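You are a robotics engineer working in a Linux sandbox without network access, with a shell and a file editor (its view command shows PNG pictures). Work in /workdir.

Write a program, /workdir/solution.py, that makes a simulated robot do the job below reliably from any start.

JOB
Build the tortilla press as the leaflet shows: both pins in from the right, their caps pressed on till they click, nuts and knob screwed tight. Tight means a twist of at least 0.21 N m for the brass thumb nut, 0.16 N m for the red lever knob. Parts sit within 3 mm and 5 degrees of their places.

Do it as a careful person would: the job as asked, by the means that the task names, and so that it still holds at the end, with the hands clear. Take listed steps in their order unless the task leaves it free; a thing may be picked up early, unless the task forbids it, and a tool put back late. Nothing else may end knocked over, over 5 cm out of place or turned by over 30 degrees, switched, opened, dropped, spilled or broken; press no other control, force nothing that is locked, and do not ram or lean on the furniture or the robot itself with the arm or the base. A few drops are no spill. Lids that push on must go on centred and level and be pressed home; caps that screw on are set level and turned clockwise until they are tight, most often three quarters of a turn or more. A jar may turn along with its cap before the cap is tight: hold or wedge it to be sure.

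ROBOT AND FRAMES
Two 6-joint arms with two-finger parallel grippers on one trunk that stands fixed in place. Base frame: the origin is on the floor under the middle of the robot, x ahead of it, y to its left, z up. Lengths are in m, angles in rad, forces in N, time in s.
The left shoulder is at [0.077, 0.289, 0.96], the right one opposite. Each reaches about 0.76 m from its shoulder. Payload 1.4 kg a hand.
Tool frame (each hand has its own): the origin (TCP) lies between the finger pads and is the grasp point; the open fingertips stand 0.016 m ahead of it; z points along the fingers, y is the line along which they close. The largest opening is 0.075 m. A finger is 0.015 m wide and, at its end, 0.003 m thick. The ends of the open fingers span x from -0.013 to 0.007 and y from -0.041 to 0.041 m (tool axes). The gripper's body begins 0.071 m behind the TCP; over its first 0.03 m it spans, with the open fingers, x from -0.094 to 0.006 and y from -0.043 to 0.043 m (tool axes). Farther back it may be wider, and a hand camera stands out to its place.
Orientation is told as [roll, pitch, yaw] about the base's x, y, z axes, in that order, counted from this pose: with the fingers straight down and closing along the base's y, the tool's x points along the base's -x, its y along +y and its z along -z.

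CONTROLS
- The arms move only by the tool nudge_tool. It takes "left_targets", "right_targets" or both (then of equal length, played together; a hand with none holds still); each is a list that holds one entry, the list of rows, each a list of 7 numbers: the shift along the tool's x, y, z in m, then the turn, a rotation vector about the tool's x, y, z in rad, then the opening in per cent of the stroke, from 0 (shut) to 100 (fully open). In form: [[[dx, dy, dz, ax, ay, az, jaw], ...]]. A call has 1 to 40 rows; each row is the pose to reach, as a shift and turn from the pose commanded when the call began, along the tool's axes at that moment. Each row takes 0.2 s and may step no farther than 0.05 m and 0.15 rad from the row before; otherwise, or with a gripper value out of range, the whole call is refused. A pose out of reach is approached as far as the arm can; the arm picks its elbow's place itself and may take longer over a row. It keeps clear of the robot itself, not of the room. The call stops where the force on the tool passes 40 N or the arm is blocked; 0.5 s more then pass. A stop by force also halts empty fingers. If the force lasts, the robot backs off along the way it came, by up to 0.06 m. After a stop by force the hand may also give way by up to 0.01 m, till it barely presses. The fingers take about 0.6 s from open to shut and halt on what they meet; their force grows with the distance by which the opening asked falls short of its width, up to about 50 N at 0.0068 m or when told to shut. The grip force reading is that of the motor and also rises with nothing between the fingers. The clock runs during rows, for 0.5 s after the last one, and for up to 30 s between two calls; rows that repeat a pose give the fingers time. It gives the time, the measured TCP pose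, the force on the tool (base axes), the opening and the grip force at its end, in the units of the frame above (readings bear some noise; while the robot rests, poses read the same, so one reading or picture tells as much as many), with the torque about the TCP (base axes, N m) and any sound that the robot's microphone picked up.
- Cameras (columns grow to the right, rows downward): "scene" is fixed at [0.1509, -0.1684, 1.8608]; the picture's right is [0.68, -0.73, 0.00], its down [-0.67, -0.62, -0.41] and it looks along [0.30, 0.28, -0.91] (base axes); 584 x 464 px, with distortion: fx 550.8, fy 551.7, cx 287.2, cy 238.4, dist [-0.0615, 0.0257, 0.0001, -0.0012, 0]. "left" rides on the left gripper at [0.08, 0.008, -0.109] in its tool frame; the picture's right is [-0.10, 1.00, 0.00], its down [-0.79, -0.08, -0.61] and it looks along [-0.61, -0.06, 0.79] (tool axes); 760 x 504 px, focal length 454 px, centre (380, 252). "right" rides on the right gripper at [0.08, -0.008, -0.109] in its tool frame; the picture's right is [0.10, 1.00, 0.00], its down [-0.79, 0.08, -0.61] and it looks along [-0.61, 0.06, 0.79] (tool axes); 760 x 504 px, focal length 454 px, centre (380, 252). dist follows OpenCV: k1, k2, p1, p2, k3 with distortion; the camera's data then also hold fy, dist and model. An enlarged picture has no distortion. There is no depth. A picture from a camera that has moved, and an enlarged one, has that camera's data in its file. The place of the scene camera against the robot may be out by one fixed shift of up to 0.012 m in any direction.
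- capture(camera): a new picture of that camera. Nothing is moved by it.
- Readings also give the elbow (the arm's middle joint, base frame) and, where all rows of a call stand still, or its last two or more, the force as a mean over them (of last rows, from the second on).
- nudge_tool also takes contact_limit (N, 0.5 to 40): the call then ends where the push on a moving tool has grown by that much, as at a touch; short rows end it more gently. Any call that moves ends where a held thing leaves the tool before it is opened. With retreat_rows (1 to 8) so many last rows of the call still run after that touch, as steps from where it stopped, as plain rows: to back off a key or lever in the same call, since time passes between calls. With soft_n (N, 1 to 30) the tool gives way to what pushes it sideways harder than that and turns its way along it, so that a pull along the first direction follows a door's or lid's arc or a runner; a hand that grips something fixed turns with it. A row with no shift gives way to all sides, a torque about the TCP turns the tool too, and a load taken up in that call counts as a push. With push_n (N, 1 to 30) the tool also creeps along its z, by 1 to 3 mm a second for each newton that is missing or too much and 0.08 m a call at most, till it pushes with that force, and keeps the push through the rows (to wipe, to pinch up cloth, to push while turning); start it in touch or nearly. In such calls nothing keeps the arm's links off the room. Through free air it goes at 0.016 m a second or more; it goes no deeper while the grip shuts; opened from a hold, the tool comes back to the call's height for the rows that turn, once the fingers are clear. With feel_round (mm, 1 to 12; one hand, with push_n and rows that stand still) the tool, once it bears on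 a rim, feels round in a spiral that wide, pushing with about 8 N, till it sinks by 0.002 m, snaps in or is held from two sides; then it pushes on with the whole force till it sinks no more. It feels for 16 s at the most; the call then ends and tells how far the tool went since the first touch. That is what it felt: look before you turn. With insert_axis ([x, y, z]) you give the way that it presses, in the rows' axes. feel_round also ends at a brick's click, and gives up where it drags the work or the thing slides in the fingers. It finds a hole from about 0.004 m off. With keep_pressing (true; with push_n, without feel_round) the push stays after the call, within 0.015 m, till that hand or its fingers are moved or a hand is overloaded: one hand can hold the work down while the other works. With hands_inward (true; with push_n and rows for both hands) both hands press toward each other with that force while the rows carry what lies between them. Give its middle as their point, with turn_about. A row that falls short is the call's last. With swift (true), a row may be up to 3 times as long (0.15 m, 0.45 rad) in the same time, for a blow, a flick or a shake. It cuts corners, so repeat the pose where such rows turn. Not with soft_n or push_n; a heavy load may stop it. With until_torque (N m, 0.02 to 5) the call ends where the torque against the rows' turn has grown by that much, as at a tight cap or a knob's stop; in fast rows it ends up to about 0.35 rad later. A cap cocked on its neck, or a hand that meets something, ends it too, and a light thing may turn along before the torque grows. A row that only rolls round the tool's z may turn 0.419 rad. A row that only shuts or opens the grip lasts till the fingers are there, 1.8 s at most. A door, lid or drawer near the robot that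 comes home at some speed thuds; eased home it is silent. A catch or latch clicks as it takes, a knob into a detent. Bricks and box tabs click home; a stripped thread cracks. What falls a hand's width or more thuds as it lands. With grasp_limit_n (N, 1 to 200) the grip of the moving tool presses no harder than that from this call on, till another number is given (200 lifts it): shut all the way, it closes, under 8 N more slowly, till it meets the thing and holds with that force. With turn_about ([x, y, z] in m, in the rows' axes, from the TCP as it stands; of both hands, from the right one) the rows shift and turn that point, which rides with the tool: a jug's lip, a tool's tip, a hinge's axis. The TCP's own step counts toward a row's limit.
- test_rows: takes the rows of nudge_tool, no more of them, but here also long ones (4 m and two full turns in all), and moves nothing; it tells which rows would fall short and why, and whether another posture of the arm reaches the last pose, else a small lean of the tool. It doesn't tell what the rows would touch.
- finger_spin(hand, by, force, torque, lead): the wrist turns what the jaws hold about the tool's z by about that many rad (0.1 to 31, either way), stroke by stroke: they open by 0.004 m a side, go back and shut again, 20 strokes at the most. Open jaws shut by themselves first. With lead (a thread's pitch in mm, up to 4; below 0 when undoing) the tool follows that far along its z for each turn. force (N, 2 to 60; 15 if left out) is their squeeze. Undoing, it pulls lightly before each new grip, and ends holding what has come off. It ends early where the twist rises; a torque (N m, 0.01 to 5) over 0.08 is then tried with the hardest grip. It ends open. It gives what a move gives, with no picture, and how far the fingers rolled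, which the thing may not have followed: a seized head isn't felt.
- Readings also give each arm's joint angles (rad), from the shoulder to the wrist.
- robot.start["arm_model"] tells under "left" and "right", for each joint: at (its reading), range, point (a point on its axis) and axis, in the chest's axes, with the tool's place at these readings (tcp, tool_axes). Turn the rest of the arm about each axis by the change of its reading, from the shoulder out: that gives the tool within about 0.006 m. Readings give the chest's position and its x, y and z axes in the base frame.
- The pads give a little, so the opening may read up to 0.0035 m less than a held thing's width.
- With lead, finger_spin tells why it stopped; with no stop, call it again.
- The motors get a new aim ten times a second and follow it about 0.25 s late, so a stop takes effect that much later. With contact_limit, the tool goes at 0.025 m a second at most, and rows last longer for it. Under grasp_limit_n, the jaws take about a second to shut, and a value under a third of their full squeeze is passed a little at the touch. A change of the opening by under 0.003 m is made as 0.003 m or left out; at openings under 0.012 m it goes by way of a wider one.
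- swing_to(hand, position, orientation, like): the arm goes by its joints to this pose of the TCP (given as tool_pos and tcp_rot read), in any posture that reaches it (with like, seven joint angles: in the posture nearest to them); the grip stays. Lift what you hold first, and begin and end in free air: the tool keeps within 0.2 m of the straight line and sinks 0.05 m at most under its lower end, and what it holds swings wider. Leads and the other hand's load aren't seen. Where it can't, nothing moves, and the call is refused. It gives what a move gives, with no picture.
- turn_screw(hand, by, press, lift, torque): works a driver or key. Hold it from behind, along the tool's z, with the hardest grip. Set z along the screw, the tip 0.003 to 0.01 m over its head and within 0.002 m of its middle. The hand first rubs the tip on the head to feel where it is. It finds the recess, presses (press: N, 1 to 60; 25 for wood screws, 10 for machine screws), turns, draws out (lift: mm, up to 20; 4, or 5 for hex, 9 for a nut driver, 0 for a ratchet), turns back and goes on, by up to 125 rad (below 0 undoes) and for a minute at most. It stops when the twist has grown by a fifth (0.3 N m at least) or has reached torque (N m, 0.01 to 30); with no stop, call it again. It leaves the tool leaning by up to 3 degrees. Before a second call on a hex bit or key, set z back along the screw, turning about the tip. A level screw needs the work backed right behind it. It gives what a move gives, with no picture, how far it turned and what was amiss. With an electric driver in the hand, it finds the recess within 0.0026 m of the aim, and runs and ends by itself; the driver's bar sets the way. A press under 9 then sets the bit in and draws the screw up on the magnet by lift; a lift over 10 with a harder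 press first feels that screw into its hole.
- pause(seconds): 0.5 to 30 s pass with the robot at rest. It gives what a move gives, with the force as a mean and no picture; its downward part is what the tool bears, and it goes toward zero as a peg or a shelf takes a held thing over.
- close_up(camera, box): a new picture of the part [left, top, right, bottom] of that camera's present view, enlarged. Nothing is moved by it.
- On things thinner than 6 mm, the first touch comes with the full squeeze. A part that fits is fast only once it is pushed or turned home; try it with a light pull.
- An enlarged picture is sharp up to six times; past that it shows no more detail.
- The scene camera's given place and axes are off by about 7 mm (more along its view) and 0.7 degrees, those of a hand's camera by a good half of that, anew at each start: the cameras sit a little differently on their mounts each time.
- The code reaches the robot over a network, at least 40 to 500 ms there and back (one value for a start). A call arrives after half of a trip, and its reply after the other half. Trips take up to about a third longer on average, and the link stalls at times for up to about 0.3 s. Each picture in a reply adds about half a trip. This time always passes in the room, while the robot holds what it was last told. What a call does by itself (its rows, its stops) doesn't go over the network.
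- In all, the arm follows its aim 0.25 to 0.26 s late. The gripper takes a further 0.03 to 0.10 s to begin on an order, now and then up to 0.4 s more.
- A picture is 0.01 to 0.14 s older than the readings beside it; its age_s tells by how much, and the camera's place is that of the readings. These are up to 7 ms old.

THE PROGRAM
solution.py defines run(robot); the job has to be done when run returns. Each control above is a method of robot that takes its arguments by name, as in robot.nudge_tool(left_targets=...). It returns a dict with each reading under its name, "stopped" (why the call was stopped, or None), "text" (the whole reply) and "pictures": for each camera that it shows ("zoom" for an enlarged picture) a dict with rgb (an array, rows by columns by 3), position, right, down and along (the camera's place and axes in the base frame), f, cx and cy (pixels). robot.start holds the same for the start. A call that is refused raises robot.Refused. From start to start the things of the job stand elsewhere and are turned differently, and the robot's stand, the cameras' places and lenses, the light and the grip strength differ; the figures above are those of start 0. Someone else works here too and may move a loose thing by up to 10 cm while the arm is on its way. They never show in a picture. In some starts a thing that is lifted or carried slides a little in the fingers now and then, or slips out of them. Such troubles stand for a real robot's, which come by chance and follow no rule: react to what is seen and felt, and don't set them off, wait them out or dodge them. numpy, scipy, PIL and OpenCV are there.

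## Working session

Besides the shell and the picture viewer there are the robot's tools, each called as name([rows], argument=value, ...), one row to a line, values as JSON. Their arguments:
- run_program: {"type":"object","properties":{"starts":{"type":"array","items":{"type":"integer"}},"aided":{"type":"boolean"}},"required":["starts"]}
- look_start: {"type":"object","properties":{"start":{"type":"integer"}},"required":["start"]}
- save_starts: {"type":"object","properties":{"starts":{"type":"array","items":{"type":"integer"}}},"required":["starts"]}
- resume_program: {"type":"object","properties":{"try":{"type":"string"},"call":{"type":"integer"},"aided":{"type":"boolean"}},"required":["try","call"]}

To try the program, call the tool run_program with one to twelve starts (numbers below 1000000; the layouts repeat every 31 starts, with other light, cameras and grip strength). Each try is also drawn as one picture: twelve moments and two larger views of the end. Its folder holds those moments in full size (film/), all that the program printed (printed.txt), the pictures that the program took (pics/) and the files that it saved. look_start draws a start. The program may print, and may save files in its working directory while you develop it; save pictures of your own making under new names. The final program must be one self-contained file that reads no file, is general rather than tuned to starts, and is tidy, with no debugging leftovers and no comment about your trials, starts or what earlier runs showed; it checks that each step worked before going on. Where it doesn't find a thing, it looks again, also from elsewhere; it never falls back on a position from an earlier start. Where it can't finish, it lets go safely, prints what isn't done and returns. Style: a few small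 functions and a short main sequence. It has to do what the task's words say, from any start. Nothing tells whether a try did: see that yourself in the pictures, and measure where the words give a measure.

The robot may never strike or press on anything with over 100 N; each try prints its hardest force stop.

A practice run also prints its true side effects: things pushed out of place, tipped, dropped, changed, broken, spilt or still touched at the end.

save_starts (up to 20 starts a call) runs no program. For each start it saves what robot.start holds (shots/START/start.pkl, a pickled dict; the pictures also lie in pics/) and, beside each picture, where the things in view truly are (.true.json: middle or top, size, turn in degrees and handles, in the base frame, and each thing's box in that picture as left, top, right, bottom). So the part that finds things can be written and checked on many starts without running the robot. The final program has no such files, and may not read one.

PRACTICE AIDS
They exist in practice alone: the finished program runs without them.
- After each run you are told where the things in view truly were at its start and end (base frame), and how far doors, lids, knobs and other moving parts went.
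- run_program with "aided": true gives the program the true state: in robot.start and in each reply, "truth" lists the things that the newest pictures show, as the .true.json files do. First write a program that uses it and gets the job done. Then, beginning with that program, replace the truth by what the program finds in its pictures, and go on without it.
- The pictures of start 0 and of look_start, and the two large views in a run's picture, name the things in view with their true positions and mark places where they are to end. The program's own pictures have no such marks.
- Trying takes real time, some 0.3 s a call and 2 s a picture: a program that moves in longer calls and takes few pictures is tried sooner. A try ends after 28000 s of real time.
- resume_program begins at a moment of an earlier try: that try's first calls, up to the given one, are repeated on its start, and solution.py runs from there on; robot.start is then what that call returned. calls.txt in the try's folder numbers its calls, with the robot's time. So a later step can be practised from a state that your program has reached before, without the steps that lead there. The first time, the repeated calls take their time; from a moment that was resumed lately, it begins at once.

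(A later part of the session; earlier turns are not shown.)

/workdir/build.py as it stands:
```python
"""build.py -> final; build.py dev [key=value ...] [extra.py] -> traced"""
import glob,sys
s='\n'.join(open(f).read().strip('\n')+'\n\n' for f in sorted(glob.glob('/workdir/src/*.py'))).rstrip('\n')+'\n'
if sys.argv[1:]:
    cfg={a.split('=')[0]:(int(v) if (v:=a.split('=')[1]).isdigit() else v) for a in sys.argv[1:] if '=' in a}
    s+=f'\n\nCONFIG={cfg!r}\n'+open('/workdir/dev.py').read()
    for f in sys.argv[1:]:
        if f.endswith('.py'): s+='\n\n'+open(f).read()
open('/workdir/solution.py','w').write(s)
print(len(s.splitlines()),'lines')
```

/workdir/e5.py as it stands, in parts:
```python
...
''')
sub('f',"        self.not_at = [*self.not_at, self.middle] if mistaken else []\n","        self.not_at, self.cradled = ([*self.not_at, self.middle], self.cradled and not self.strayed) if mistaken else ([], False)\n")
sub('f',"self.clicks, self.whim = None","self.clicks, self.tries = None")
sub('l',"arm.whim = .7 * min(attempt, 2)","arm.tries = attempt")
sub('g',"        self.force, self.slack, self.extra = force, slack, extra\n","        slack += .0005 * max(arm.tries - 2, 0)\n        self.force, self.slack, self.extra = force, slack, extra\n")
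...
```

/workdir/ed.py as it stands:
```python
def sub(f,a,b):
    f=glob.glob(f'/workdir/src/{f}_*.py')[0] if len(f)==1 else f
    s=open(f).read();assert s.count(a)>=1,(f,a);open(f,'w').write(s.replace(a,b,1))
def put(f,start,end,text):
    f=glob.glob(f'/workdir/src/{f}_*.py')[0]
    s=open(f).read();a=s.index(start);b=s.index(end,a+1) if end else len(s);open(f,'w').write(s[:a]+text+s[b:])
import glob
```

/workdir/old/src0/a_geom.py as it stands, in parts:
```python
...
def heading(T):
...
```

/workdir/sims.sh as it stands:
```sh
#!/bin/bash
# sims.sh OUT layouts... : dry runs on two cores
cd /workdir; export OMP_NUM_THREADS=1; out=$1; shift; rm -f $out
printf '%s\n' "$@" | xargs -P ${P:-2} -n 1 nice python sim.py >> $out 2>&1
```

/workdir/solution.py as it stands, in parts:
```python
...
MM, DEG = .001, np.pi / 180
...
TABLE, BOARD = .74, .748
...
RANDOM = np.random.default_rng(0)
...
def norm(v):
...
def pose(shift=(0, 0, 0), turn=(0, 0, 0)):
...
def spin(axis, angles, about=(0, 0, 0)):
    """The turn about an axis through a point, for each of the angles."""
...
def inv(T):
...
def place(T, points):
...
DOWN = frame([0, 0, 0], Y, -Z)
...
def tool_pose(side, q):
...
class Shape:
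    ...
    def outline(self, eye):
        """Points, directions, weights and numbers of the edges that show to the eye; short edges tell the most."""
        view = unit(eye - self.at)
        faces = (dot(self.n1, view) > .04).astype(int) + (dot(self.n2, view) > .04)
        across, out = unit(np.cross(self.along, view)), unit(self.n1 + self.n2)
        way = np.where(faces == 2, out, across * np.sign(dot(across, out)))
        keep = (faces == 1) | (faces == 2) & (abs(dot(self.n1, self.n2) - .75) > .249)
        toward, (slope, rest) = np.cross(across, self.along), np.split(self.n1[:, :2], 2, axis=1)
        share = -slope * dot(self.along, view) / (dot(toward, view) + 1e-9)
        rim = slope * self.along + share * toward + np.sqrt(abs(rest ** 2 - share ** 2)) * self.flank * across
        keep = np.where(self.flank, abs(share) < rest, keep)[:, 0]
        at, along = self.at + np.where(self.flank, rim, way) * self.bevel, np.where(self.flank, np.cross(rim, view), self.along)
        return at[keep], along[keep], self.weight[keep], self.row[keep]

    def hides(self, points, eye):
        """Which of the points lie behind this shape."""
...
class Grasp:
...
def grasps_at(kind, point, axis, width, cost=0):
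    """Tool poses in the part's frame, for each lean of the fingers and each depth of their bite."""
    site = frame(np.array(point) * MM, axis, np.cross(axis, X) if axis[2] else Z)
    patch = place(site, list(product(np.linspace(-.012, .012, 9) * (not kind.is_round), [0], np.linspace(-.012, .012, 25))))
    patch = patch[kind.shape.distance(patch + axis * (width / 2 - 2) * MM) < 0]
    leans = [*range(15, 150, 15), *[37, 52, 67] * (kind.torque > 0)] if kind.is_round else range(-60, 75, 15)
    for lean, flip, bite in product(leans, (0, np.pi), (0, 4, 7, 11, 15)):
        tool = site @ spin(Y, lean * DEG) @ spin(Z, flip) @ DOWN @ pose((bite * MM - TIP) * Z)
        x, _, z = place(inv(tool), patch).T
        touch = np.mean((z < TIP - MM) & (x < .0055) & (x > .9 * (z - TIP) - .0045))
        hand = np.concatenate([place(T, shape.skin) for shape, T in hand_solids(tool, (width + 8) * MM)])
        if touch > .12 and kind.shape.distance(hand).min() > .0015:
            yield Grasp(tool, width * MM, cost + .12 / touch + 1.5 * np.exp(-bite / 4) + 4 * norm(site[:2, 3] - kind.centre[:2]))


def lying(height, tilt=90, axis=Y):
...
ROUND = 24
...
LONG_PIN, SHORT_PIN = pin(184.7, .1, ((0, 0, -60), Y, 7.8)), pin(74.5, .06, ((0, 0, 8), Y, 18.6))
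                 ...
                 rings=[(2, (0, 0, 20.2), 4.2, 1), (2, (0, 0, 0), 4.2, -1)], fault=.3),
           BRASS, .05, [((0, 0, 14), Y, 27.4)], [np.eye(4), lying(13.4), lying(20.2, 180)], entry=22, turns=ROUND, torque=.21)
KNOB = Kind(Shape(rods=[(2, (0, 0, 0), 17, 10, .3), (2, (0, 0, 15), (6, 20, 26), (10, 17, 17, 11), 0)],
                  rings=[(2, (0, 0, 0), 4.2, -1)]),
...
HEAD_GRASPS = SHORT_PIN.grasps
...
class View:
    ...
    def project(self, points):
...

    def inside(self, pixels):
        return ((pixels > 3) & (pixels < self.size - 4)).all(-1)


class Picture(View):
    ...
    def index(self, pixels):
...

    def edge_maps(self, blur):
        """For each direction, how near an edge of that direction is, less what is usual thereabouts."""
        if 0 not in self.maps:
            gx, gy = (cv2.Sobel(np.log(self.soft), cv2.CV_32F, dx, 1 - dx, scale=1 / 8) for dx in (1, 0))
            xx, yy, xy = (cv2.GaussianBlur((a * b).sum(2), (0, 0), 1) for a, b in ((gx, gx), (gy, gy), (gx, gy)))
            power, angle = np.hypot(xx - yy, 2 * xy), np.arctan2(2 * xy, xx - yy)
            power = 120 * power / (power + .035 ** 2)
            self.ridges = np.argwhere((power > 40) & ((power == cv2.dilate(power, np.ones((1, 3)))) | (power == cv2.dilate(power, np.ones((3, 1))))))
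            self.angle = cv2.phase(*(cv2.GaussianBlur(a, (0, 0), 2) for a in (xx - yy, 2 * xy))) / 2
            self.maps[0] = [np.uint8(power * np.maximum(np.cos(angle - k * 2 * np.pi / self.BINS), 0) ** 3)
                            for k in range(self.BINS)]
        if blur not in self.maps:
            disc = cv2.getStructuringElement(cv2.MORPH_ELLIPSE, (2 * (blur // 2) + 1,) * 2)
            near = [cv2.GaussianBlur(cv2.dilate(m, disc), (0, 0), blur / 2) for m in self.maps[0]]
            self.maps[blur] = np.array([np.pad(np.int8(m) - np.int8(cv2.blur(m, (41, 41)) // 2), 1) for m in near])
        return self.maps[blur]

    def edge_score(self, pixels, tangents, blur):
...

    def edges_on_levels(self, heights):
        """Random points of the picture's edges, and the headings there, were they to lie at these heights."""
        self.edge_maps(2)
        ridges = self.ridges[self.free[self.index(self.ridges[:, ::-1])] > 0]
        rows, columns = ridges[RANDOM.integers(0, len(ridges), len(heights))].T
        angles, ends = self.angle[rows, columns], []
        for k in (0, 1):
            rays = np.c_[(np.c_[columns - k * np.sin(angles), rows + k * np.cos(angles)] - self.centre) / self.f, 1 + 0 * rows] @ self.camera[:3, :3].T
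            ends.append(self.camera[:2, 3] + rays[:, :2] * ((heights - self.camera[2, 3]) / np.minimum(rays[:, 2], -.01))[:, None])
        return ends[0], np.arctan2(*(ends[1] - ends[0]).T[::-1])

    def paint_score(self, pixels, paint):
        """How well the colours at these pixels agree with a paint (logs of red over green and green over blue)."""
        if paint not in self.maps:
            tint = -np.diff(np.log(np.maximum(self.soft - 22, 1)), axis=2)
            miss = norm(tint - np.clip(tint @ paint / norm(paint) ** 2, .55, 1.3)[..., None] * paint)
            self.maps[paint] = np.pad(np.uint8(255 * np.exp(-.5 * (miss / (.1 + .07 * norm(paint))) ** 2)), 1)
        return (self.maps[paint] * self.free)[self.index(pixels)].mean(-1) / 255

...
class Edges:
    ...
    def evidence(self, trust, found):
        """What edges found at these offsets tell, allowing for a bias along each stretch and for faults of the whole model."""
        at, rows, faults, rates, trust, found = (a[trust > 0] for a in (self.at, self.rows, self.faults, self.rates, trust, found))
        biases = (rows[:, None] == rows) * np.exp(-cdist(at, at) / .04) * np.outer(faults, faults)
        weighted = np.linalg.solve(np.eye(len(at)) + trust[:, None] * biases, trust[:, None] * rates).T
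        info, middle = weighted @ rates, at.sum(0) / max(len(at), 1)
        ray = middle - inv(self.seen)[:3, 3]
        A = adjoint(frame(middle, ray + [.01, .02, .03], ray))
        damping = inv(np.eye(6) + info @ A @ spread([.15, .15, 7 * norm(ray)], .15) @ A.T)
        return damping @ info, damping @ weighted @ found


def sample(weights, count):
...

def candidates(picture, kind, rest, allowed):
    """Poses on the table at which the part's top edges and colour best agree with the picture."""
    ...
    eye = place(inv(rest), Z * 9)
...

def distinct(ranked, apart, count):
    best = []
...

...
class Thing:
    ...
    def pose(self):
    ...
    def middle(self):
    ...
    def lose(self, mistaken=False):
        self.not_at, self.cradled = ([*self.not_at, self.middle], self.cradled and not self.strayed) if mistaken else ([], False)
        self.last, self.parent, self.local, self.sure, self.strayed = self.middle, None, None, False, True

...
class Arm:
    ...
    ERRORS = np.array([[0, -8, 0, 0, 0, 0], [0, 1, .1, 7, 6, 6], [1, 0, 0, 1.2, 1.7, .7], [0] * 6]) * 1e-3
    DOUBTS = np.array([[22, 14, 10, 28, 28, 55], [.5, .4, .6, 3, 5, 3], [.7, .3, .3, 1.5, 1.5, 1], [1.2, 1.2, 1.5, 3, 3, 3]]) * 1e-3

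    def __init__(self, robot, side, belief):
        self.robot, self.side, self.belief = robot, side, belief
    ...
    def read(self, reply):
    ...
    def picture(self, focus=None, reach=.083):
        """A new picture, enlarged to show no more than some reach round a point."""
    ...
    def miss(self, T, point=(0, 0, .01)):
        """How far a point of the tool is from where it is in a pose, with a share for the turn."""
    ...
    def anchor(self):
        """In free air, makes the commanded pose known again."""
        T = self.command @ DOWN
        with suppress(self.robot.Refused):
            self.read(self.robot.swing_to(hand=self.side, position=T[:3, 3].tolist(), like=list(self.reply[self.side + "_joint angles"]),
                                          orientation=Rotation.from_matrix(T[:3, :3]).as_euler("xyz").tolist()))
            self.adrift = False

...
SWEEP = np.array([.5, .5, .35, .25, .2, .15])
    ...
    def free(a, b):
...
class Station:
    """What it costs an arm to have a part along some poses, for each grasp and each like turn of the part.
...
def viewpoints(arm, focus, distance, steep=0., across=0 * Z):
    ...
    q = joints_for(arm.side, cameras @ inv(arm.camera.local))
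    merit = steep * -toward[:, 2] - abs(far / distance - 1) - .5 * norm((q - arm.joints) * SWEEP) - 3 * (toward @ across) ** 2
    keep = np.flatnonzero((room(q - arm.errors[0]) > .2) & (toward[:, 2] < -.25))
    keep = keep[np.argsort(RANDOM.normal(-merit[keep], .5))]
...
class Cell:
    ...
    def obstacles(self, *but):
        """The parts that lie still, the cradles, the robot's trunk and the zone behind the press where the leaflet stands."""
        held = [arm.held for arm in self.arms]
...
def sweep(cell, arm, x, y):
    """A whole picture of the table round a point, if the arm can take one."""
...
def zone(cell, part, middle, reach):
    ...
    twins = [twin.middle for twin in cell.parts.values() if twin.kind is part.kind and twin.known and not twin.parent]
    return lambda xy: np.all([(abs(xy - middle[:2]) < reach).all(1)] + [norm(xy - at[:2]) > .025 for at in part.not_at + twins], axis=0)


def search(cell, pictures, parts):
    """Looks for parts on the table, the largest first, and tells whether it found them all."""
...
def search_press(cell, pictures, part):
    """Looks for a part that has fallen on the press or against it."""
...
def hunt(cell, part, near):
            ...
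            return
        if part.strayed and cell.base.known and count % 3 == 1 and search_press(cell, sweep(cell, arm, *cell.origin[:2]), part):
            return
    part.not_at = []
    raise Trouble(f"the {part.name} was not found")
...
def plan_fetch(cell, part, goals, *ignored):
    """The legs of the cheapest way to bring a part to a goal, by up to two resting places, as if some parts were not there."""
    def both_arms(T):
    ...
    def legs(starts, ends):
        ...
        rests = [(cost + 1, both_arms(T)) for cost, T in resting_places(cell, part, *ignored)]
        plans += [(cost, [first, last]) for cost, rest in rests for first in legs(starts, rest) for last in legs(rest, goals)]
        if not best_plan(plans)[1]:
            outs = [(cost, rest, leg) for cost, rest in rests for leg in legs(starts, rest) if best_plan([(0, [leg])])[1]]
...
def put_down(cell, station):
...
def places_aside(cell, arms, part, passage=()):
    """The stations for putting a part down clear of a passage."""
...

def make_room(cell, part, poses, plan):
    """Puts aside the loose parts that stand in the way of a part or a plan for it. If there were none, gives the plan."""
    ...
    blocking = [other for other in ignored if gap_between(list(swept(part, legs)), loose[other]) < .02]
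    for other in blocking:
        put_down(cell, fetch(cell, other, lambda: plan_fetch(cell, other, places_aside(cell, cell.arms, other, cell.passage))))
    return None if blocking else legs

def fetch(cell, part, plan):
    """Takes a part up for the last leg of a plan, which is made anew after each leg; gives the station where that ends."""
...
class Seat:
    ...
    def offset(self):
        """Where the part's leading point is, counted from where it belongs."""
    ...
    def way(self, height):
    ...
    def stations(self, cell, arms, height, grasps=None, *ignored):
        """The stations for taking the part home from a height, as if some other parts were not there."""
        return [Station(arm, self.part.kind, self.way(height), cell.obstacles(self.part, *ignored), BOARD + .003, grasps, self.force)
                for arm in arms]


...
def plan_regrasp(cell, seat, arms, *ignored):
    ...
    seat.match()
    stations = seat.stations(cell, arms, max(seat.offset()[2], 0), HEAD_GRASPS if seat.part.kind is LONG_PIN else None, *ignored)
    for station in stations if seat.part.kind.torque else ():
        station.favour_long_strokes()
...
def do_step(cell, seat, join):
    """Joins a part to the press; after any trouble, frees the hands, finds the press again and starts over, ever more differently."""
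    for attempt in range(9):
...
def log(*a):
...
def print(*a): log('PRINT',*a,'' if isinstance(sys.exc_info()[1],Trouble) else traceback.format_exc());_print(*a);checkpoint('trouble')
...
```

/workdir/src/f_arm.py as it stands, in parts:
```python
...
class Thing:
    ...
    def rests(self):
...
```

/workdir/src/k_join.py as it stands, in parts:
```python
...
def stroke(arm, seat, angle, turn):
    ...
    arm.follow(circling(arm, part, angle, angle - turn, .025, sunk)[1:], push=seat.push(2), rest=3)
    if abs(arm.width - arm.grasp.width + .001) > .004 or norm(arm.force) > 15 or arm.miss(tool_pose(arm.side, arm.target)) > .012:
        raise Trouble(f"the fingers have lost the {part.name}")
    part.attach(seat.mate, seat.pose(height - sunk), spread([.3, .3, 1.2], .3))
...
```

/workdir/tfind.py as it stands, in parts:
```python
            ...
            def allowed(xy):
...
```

```bash
cd /workdir; cat > e7.py <<'EOF'
from ed import *
sub('c','''        at, along = self.at + np.where(self.flank, rim, way) * self.bevel, np.where(self.flank, np.cross(rim, view), self.along)
''','''        at = self.at + np.where(self.flank, rim, way) * self.bevel
        along = np.where(self.flank, np.cross(rim, view), self.along)
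''')
sub('d','''            yield Grasp(tool, width * MM, cost + .12 / touch + 1.5 * np.exp(-bite / 4) + 4 * norm(site[:2, 3] - kind.centre[:2]))
''','''            off_centre = norm(site[:2, 3] - kind.centre[:2])
            yield Grasp(tool, width * MM, cost + .12 / touch + 1.5 * np.exp(-bite / 4) + 4 * off_centre)
''')
sub('d','''lying(20.2, 180)], entry=22, turns=ROUND, torque=.21)''','''lying(20.2, 180)],
           entry=22, turns=ROUND, torque=.21)''')
put('e','    def edge_maps(self, blur):','        if blur not in self.maps:','''    def find_edges(self):
        gx, gy = (cv2.Sobel(np.log(self.soft), cv2.CV_32F, dx, 1 - dx, scale=1 / 8) for dx in (1, 0))
        xx, yy, xy = (cv2.GaussianBlur((a * b).sum(2), (0, 0), 1) for a, b in ((gx, gx), (gy, gy), (gx, gy)))
        power, angle = np.hypot(xx - yy, 2 * xy), np.arctan2(2 * xy, xx - yy)
        power = 120 * power / (power + .035 ** 2)
        peaks = (power == cv2.dilate(power, np.ones((1, 3)))) | (power == cv2.dilate(power, np.ones((3, 1))))
        self.ridges = np.argwhere((power > 40) & peaks)
        self.angle = cv2.phase(*(cv2.GaussianBlur(a, (0, 0), 2) for a in (xx - yy, 2 * xy))) / 2
        self.maps[0] = [np.uint8(power * np.maximum(np.cos(angle - k * 2 * np.pi / self.BINS), 0) ** 3)
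                        for k in range(self.BINS)]

    def edge_maps(self, blur):
        """For each direction, how near an edge of that direction is, less what is usual thereabouts."""
        if 0 not in self.maps:
            self.find_edges()
''')
put('e','    def edges_on_levels(self, heights):','    def paint_score(','''    def edges_on_levels(self, heights):
        """Random points of the picture's edges, and the headings there, were they to lie at these heights."""
        self.edge_maps(2)
        ridges = self.ridges[self.free[self.index(self.ridges[:, ::-1])] > 0]
        rows, columns = ridges[RANDOM.integers(0, len(ridges), len(heights))].T
        pixels, angles = np.c_[columns, rows], self.angle[rows, columns]
        points = self.on_levels(pixels, heights)
        headings = self.on_levels(pixels + np.c_[-np.sin(angles), np.cos(angles)], heights) - points
        return points, np.arctan2(headings[:, 1], headings[:, 0])

''')
sub('e','''    def inside(self, pixels):''','''    def on_levels(self, pixels, heights):
        """Where the rays through the pixels come down to these heights."""
        rays = np.c_[(pixels - self.centre) / self.f, np.ones(len(pixels))] @ self.camera[:3, :3].T
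        return self.camera[:2, 3] + rays[:, :2] * ((heights - self.camera[2, 3]) / np.minimum(rays[:, 2], -.01))[:, None]

    def inside(self, pixels):''')
sub('e','''        """What edges found at these offsets tell, allowing for a bias along each stretch and for faults of the whole model."""
        at, rows, faults, rates, trust, found = (a[trust > 0] for a in (self.at, self.rows, self.faults, self.rates, trust, found))
''','''        """What edges found at these offsets tell, allowing for a bias of each stretch and of the whole model."""
        at, rows, faults, rates = (a[trust > 0] for a in (self.at, self.rows, self.faults, self.rates))
        trust, found = trust[trust > 0], found[trust > 0]
''')
put('e','def candidates(picture, kind, rest, allowed):','def distinct(','''def top_edges(kind, rest):
    """Points, directions and weights of the edges that a resting part shows from above."""
    eye = place(inv(rest), Z * 9)
    at, along, weights, _ = kind.shape.outline(eye)
    seen = ~kind.shape.hides(at, eye) & (abs(along @ rest[2, :3]) < .9)
    return place(rest, at[seen]), along[seen] @ rest[:3, :3].T, weights[seen]


def laid(layouts):
    """The poses for layouts, each an x, a y and a heading."""
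    T = spin(Z, layouts[:, 2])
    T[:, :2, 3] = layouts[:, :2]
    return T


def random_layouts(picture, at, along):
    """Layouts that each put some edge of a part on some edge of the picture."""
    k = RANDOM.integers(0, len(at), 120000)
    spots, headings = picture.edges_on_levels(at[k, 2])
    turns = headings - np.arctan2(along[k, 1], along[k, 0]) + np.pi * (k % 2)
    return np.c_[spots - (spin(Z, turns) @ np.c_[at[k], 0 * k][..., None])[:, :2, 0], turns]


def varied(layouts, steps, radius):
    """The layouts with variants of each: turned round, moved by about some steps, or slid along the part."""
    moves = spin(Z, layouts[:, 2])[:, :3, :3] @ (RANDOM.normal(size=(60, *layouts.shape)) * steps)[..., None]
    moves[:20] = spin(Z, layouts[:, 2])[:, :3, :1] * RANDOM.normal(size=(20, len(layouts), 1, 1)) * radius / 4
    moves[:5, :, 2] = np.pi
    return np.r_[layouts, layouts + [0, 0, np.pi], (layouts + moves[..., 0]).reshape(-1, 3)]


def candidates(picture, kind, rest, allowed):
    """Poses on the table at which the part's top edges and colour best agree with the picture."""
    to_camera = inv(picture.camera)
    rest = pose(-place(rest, kind.shape.middle) * [1, 1, 0]) @ rest
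    at, along, weights = top_edges(kind, rest)
    pick, core = np.unique(sample(weights, 90)), place(rest, kind.core[:12])
    points = np.float32(np.r_[at[pick], at[pick] + along[pick] * MM, core])

    def score(layouts, blur):
        pixels = picture.project(place(np.float32(to_camera @ laid(layouts)), points))
        first, second, inner = np.split(pixels, [len(pick), 2 * len(pick)], axis=1)
        return picture.edge_score(first, second - first, blur).mean(1) + .25 * picture.paint_score(inner, kind.paint)

    layouts = random_layouts(picture, at, along)
    layouts = layouts[allowed(layouts[:, :2])]
    paint = picture.paint_score(picture.project(place(to_camera @ laid(layouts), core[:6])), kind.paint)
    layouts, steps = layouts[paint > .15][:10000], np.array([.004, .004, .004 / kind.shape.radius])
    for blur, kept in ((8, 50), (4, 30), (4, 15), (4, 8), (2, 4), (2, 3)):
        if len(layouts):
            best = distinct(layouts[np.argsort(-score(layouts, blur))], steps * 3, kept)
            layouts = varied(best, steps * blur / 8, kind.shape.radius)
    return laid(layouts[:3]) @ rest


''')
sub('f','''        self.not_at, self.cradled = ([*self.not_at, self.middle], self.cradled and not self.strayed) if mistaken else ([], False)
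''','''        self.not_at = [*self.not_at, self.middle] if mistaken else []
        self.cradled = mistaken and self.cradled and not self.strayed
''')
sub('f','''    DOUBTS = np.array([[22, 14, 10, 28, 28, 55], [.5, .4, .6, 3, 5, 3], [.7, .3, .3, 1.5, 1.5, 1], [1.2, 1.2, 1.5, 3, 3, 3]]) * 1e-3
''','''    DOUBTS = np.array([[22, 14, 10, 28, 28, 55], [.5, .4, .6, 3, 5, 3],
                       [.7, .3, .3, 1.5, 1.5, 1], [1.2, 1.2, 1.5, 3, 3, 3]]) * 1e-3
''')
sub('f','''        T = self.command @ DOWN
        with suppress(self.robot.Refused):
            self.read(self.robot.swing_to(hand=self.side, position=T[:3, 3].tolist(), like=list(self.reply[self.side + "_joint angles"]),
                                          orientation=Rotation.from_matrix(T[:3, :3]).as_euler("xyz").tolist()))
''','''        T, joints = self.command @ DOWN, list(self.reply[self.side + "_joint angles"])
        angles = Rotation.from_matrix(T[:3, :3]).as_euler("xyz").tolist()
        with suppress(self.robot.Refused):
            self.read(self.robot.swing_to(hand=self.side, position=T[:3, 3].tolist(), orientation=angles, like=joints))
''')
sub('g','''    merit = steep * -toward[:, 2] - abs(far / distance - 1) - .5 * norm((q - arm.joints) * SWEEP) - 3 * (toward @ across) ** 2
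''','''    merit = steep * -toward[:, 2] - 3 * (toward @ across) ** 2
    merit -= abs(far / distance - 1) + .5 * norm((q - arm.joints) * SWEEP)
''')
sub('h','''"""The parts that lie still, the cradles, the robot's trunk and the zone behind the press where the leaflet stands."""''','''"""The parts that lie still, the cradles, the robot's trunk and the leaflet's zone behind the press."""''')
sub('i','''    return lambda xy: np.all([(abs(xy - middle[:2]) < reach).all(1)] + [norm(xy - at[:2]) > .025 for at in part.not_at + twins], axis=0)
''','''    shunned = np.reshape(part.not_at + twins, (-1, 3))[:, :2]
    return lambda xy: (abs(xy - middle[:2]) < reach).all(1) & (norm(xy[:, None] - shunned) > .025).all(1)
''')
sub('i','''        if part.strayed and cell.base.known and count % 3 == 1 and search_press(cell, sweep(cell, arm, *cell.origin[:2]), part):
            return
''','''        on_press = part.strayed and cell.base.known and count % 3 == 1
        if on_press and search_press(cell, sweep(cell, arm, *cell.origin[:2]), part):
            return
''')
sub('j','''"""The legs of the cheapest way to bring a part to a goal, by up to two resting places, as if some parts were not there."""''','''"""The legs of the cheapest way to a goal, by up to two resting places, as if some parts were not there."""''')
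sub('j','''        plans += [(cost, [first, last]) for cost, rest in rests for first in legs(starts, rest) for last in legs(rest, goals)]
''','''        plans += [(cost, pair) for cost, rest in rests for pair in product(legs(starts, rest), legs(rest, goals))]
''')
sub('j','''    for other in blocking:
        put_down(cell, fetch(cell, other, lambda: plan_fetch(cell, other, places_aside(cell, cell.arms, other, cell.passage))))
''','''    for other in blocking:
        put_down(cell, fetch(cell, other, partial(plan_aside, cell, other)))
''')
sub('j','''def make_room(''','''def plan_aside(cell, part):
    return plan_fetch(cell, part, places_aside(cell, cell.arms, part, cell.passage))


def make_room(''')
sub('k','''        return [Station(arm, self.part.kind, self.way(height), cell.obstacles(self.part, *ignored), BOARD + .003, grasps, self.force)
                for arm in arms]
''','''        solids = cell.obstacles(self.part, *ignored)
        return [Station(arm, self.part.kind, self.way(height), solids, BOARD + .003, grasps, self.force) for arm in arms]
''')
sub('k','''    stations = seat.stations(cell, arms, max(seat.offset()[2], 0), HEAD_GRASPS if seat.part.kind is LONG_PIN else None, *ignored)
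''','''    grasps = HEAD_GRASPS if seat.part.kind is LONG_PIN else None
    stations = seat.stations(cell, arms, max(seat.offset()[2], 0), grasps, *ignored)
''')
sub('k','''    if abs(arm.width - arm.grasp.width + .001) > .004 or norm(arm.force) > 15 or arm.miss(tool_pose(arm.side, arm.target)) > .012:
''','''    astray = norm(arm.force) > 15 or arm.miss(tool_pose(arm.side, arm.target)) > .012
    if astray or abs(arm.width - arm.grasp.width + .001) > .004:
''')
sub('l','''"""Joins a part to the press; after any trouble, frees the hands, finds the press again and starts over, ever more differently."""''','''"""Joins a part to the press; after any trouble, frees the hands, finds the press again and starts over."""''')
EOF
python e7.py; awk 'length>125 {print FILENAME": "FNR": "length": "$0}' src/*.py; python build.py; python - <<'EOF'
import ast,re,collections
s=open('/workdir/solution.py').read()
t=ast.parse(s)
names=collections.Counter(re.findall(r'[A-Za-z_][A-Za-z_0-9]*',s))
print([n for n,c in names.items() if c==1 and re.search(r'(def|class) '+n+r'\b|^'+n+r'\b|self\.'+n+r'\b',s,re.M)])
fs=[(f.end_lineno-f.lineno+1,f.name) for f in ast.walk(t) if isinstance(f,ast.FunctionDef)]
print(sorted(fs)[::-1][:15],len(fs))
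EOF
cat /tmp/s1
```

```text
2099 lines
['Models', 'run']
[(29, 'inspect'), (25, 'take_hold'), (25, 'route'), (22, 'follow'), (22, 'candidates'), (21, 'press_cap'), (21, 'drive'), (20, 'track'), (20, 'tighten'), (20, 'resting_places'), (19, 'plan_fetch'), (19, 'do_step'), (19, '__init__'), (18, 'survey'), (18, 'centre_lever')] 221
5 OK cpu122 t2060 pate:L15 =15~0.4 | fork:R45 >45@-57,-0,117 lpin:R30 =41~0.5 lpin:R52 | fcap:L30 =30~0.4 lpin:R52 =30~0.4 brace52 | fork:L30 >30@66,181,55 bock:L0 =0~0.2 | fork:L30 =30~0.2 | fnut:L15 =15~0.3 fnut:L15 sw1.7 | snut:R30 =30~0.4 snut:L15 sw2.4 | lver:L30 =30~0.3 | spin:R45 =45~0.4 | scap:L30 =30~0.3 spin:R76 =30~0.3 brace76 | knob:L5 >5@-110,214,25 knob:L35 =60~0.3 knob:L37 sw2.9 |
```

```bash
cd /workdir; cat lib.py; sed -n 1,40p tfind2.py; ls runs | tail -20
```

```text
import glob
for _f in sorted(glob.glob('/workdir/src/*.py')):
    exec(compile(open(_f).read(),_f,'exec'))
np.set_printoptions(precision=4,suppress=True,linewidth=170)
import pickle,glob,numpy as np
np.set_printoptions(precision=2,suppress=True,linewidth=200)
R={int(f[10:-4]):pickle.load(open(f,'rb')) for f in glob.glob('/tmp/find_*.pkl') if f[10:-4].isdigit()}
def sc(f): return (f[3]+.25*f[2])*min(1,f[1]/.8)**.5
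for name in R[0]:
    hit=n=0;T=[];G=[];B=[]
    for s in sorted(R):
        g=b=0
        for vis,t,fits in R[s][name]:
            T.append(t)
            if vis>.75: n+=1;hit+=any(f[4]<.011 for f in fits)
            for f in fits:
                if f[4]<.011: g=max(g,sc(f))
                else: b=max(b,sc(f))
        G.append(g);B.append(b)
    print(name,hit,n,'t',np.mean(T).round(2));print('   ',np.array(G));print('   ',np.array(B))
029_start40
029_start42
029_start43
029_start44
029_start45
029_start46
030_start62
030_start63
030_start64
030_start65
030_start67
030_start68
030_start69
030_start70
030_start72
030_start75
030_start76
030_start77
031_start63
032_start63
```

```bash
cd /workdir; cat > /tmp/eq.py <<'EOF'
import glob,pickle,sys,numpy as np,cv2
def load(d):
    g={}
    for f in sorted(glob.glob(d+'/*.py')): exec(compile(open(f).read(),f,'exec'),g)
    return g
looks=pickle.load(open('/workdir/runs/030_start62/looks.pkl','rb'))
ns=sorted({l['n'] for l in looks})[:8]
out=[]
for d in ('/workdir/old/src_033pre','/workdir/src'):
    g=load(d);res=[]
    for n in ns[4:7]:
        l=[l for l in looks if l['n']==n][0]
        pic=g['Picture'](dict(rgb=cv2.imread(f'/workdir/runs/030_start62/p{n}.jpg')[...,::-1],f=l['f'],cx=l['c'][0],cy=l['c'][1]),l['camera'])
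        for k in ('BASE','FORK','NUT','BLOCK'):
            res.append(g['candidates'](pic,g[k],g['pose']((0,0,.746))@g[k].rests[0],lambda xy:np.ones(len(xy),bool)))
    out.append(res)
print([float(abs(a-b).max()) if len(a) else None for a,b in zip(*out)])
EOF
OMP_NUM_THREADS=1 python /tmp/eq.py; cat /tmp/s1
```

```text
[0.0, 0.0, 0.0, 0.0, 0.0, 0.0, 0.0, 0.0, 0.0, 0.0, 0.0, 0.0]
5 OK cpu122 t2060 pate:L15 =15~0.4 | fork:R45 >45@-57,-0,117 lpin:R30 =41~0.5 lpin:R52 | fcap:L30 =30~0.4 lpin:R52 =30~0.4 brace52 | fork:L30 >30@66,181,55 bock:L0 =0~0.2 | fork:L30 =30~0.2 | fnut:L15 =15~0.3 fnut:L15 sw1.7 | snut:R30 =30~0.4 snut:L15 sw2.4 | lver:L30 =30~0.3 | spin:R45 =45~0.4 | scap:L30 =30~0.3 spin:R76 =30~0.3 brace76 | knob:L5 >5@-110,214,25 knob:L35 =60~0.3 knob:L37 sw2.9 |
```

```bash
sleep 540; cut -c1-420 /tmp/s1
```

```text
5 OK cpu122 t2060 pate:L15 =15~0.4 | fork:R45 >45@-57,-0,117 lpin:R30 =41~0.5 lpin:R52 | fcap:L30 =30~0.4 lpin:R52 =30~0.4 brace52 | fork:L30 >30@66,181,55 bock:L0 =0~0.2 | fork:L30 =30~0.2 | fnut:L15 =15~0.3 fnut:L15 sw1.7 | snut:R30 =30~0.4 snut:L15 sw2.4 | lver:L30 =30~0.3 | spin:R45 =45~0.4 | scap:L30 =30~0.3 spin:R76 =30~0.3 brace76 | knob:L5 >5@-110,214,25 knob:L35 =60~0.3 knob:L37 sw2.9 |
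0 OK cpu174 t2367 pate:L30 >30@13,245,34 pate:L30 =30~0.3 | fork:R60 >60@-57,1,117 lpin:R30 =52~0.5 lpin:R60 | fork:L30 >30@-32,285,55 fcap:R30 >41@-108,0,39 fcap:L15 =33~0.4 lpin:R60 =33~0.4 brace60 | bock:L30 =30~0.2 | fork:L15 =15~0.2 | fnut:L30 =30~0.2 fnut:L15 sw1.5 | snut:R30 =30~0.2 snut:R52 sw2.2 | lver:L30 =30~0.3 | spin:R45 =47~0.4 | scap:R0 >15@-134,-153,17 scap:L30 =30~0.3 spin:R75 =30~0.3 brace75 | knob:
6 OK cpu157 t2305 pate:L30 =30~0.5 | fork:R60 >60@-57,-0,117 lpin:R30 =52~0.5 lpin:R60 | fork:L30 >30@46,259,55 fcap:R30 >41@-108,-30,39 fcap:L0 =30~0.4 lpin:R60 =30~0.4 brace60 | bock:L30 =30~0.2 | fork:L30 =30~0.2 | fnut:L30 =30~0.3 fnut:L15 sw1.6 | snut:R37 =37~0.2 snut:R52 sw2.1 | lver:L30 =30~0.3 | spin:R45 =47~0.4 | scap:R0 >0@-122,-149,17 scap:L0 =0~0.3 spin:R75 =0~0.3 brace75 | knob:L32 =67~0.3 knob:L52 sw1.7
7 OK cpu151 t2472 pate:L30 =30~0.3 | fork:R60 >60@-57,1,117 lpin:R30 =52~0.6 lpin:R60 | fork:L30 >30@-63,180,55 fcap:R30 >41@-108,-30,39 fcap:L30 =41~0.3 lpin:R60 =41~0.3 brace60 | bock:L30 =30~0.2 | fork:L15 =15~0.2 | fnut:L45 =45~0.2 fnut:L52 sw1.6 | snut:R37 =37~0.2 snut:R52 sw2.2 | lver:L30 =30~0.3 | spin:R45 =47~0.4 | scap:R30 >33@-160,-243,17 scap:L15 =15~0.3 spin:R75 =15~0.3 brace75 | knob:R20 >20@-157,-241,25
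4 OK cpu102 t2149 pate:L15 =15~0.4 | lpin:R30 =33~0.6 lpin:R52 | fcap:L30 =33~0.3 lpin:R52 =33~0.3 brace52 | bock:L15 =15~0.2 | fork:R30 =30~0.2 | fnut:L30 =30~0.3 fnut:L15 sw1.6 | snut:R30 =30~0.4 snut:R45 sw2.1 | lver:L30 =30~0.3 | spin:R45 =45~0.4 | scap:R0 >15@-111,-219,17 scap:L15 =15~0.3 spin:R76 =15~0.3 brace76 | knob:R20 =75~0.3 knob:L45 sw2.3 |
9 OK cpu117 t2336 pate:L30 =30~0.4 | fork:L60 >60@-40,-1,117 lpin:R30 =52~0.5 lpin:R60 | fcap:R15 >21@-108,-30,39 fcap:L45 =47~0.4 lpin:R60 =47~0.4 brace60 | fork:L30 >30@-21,189,55 bock:L15 =15~0.2 | fork:L15 =15~0.2 | fnut:L45 =45~0.2 fnut:L15 sw1.6 | snut:R30 =30~0.2 snut:R52 sw2.3 | lver:L30 =30~0.3 | spin:R45 =47~0.3 | scap:R0 >15@-160,-272,17 scap:L30 =30~0.4 spin:R76 =30~0.3 brace76 | knob:L25 =75~0.3 knob:L52
10 OK cpu129 t2047 pate:L0 =0~0.4 | fork:L30 >30@-40,1,117 lpin:R30 =41~0.4 lpin:R52 | fcap:L30 =30~0.4 lpin:R52 =30~0.3 brace52 | bock:L0 =0~0.3 | fork:L15 =15~0.2 | fnut:L15 =15~0.3 fnut:L30 sw2.0 | snut:R30 =30~0.4 snut:L15 sw2.4 | lver:L0 >0@-18,374,27 lver:L15 =15~0.3 | spin:R45 =45~0.4 | scap:L30 =30~0.3 spin:R76 =30~0.3 brace76 | knob:R20 =75~0.3 knob:L37 sw2.9 |
11 OK cpu185 t2274 pate:L30 =30~0.4 | fork:L45 >45@-40,1,117 lpin:R30 =52~0.5 lpin:R60 | fcap:L30 =33~0.4 lpin:R60 =33~0.3 brace60 | fork:L30 >30@-57,1,117 bock:L15 =15~0.2 | fork:L15 =15~0.2 | fnut:L15 >15@-93,250,21 fnut:L30 =60~0.3 fnut:L15 sw1.6 | snut:R30 =30~0.2 snut:R52 sw2.3 | lver:L30 =30~0.3 | spin:R45 =47~0.4 | scap:R30 >33@-133,-254,17 scap:L15 =15~0.3 spin:R75 =15~0.3 brace75 | knob:R25 =75~0.3 knob:L45 
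```

```bash
cd /workdir; cut -c1-30 /tmp/s1; ps aux | grep -c "sim.py"; ls runs | tail -3; wc -l solution.py; grep -c CONFIG solution.py
```

```text
5 OK cpu122 t2060 pate:L15 =15
0 OK cpu174 t2367 pate:L30 >30
6 OK cpu157 t2305 pate:L30 =30
7 OK cpu151 t2472 pate:L30 =30
4 OK cpu102 t2149 pate:L15 =15
9 OK cpu117 t2336 pate:L30 =30
10 OK cpu129 t2047 pate:L0 =0~
11 OK cpu185 t2274 pate:L30 =3
12 OK cpu292 t2326 pate:L15 =1
4
030_start77
031_start63
032_start63
2099 solution.py
0
```

```bash
cd /workdir; pkill -f sims.sh; pkill xargs; pkill -f sim.py; cut -c1-30 /tmp/s1 | tail -3; python build.py dev cap=7000; cp -r src old/src_033
```

```text
10 OK cpu129 t2047 pate:L0 =0~
11 OK cpu185 t2274 pate:L30 =3
12 OK cpu292 t2326 pate:L15 =1
2224 lines
```

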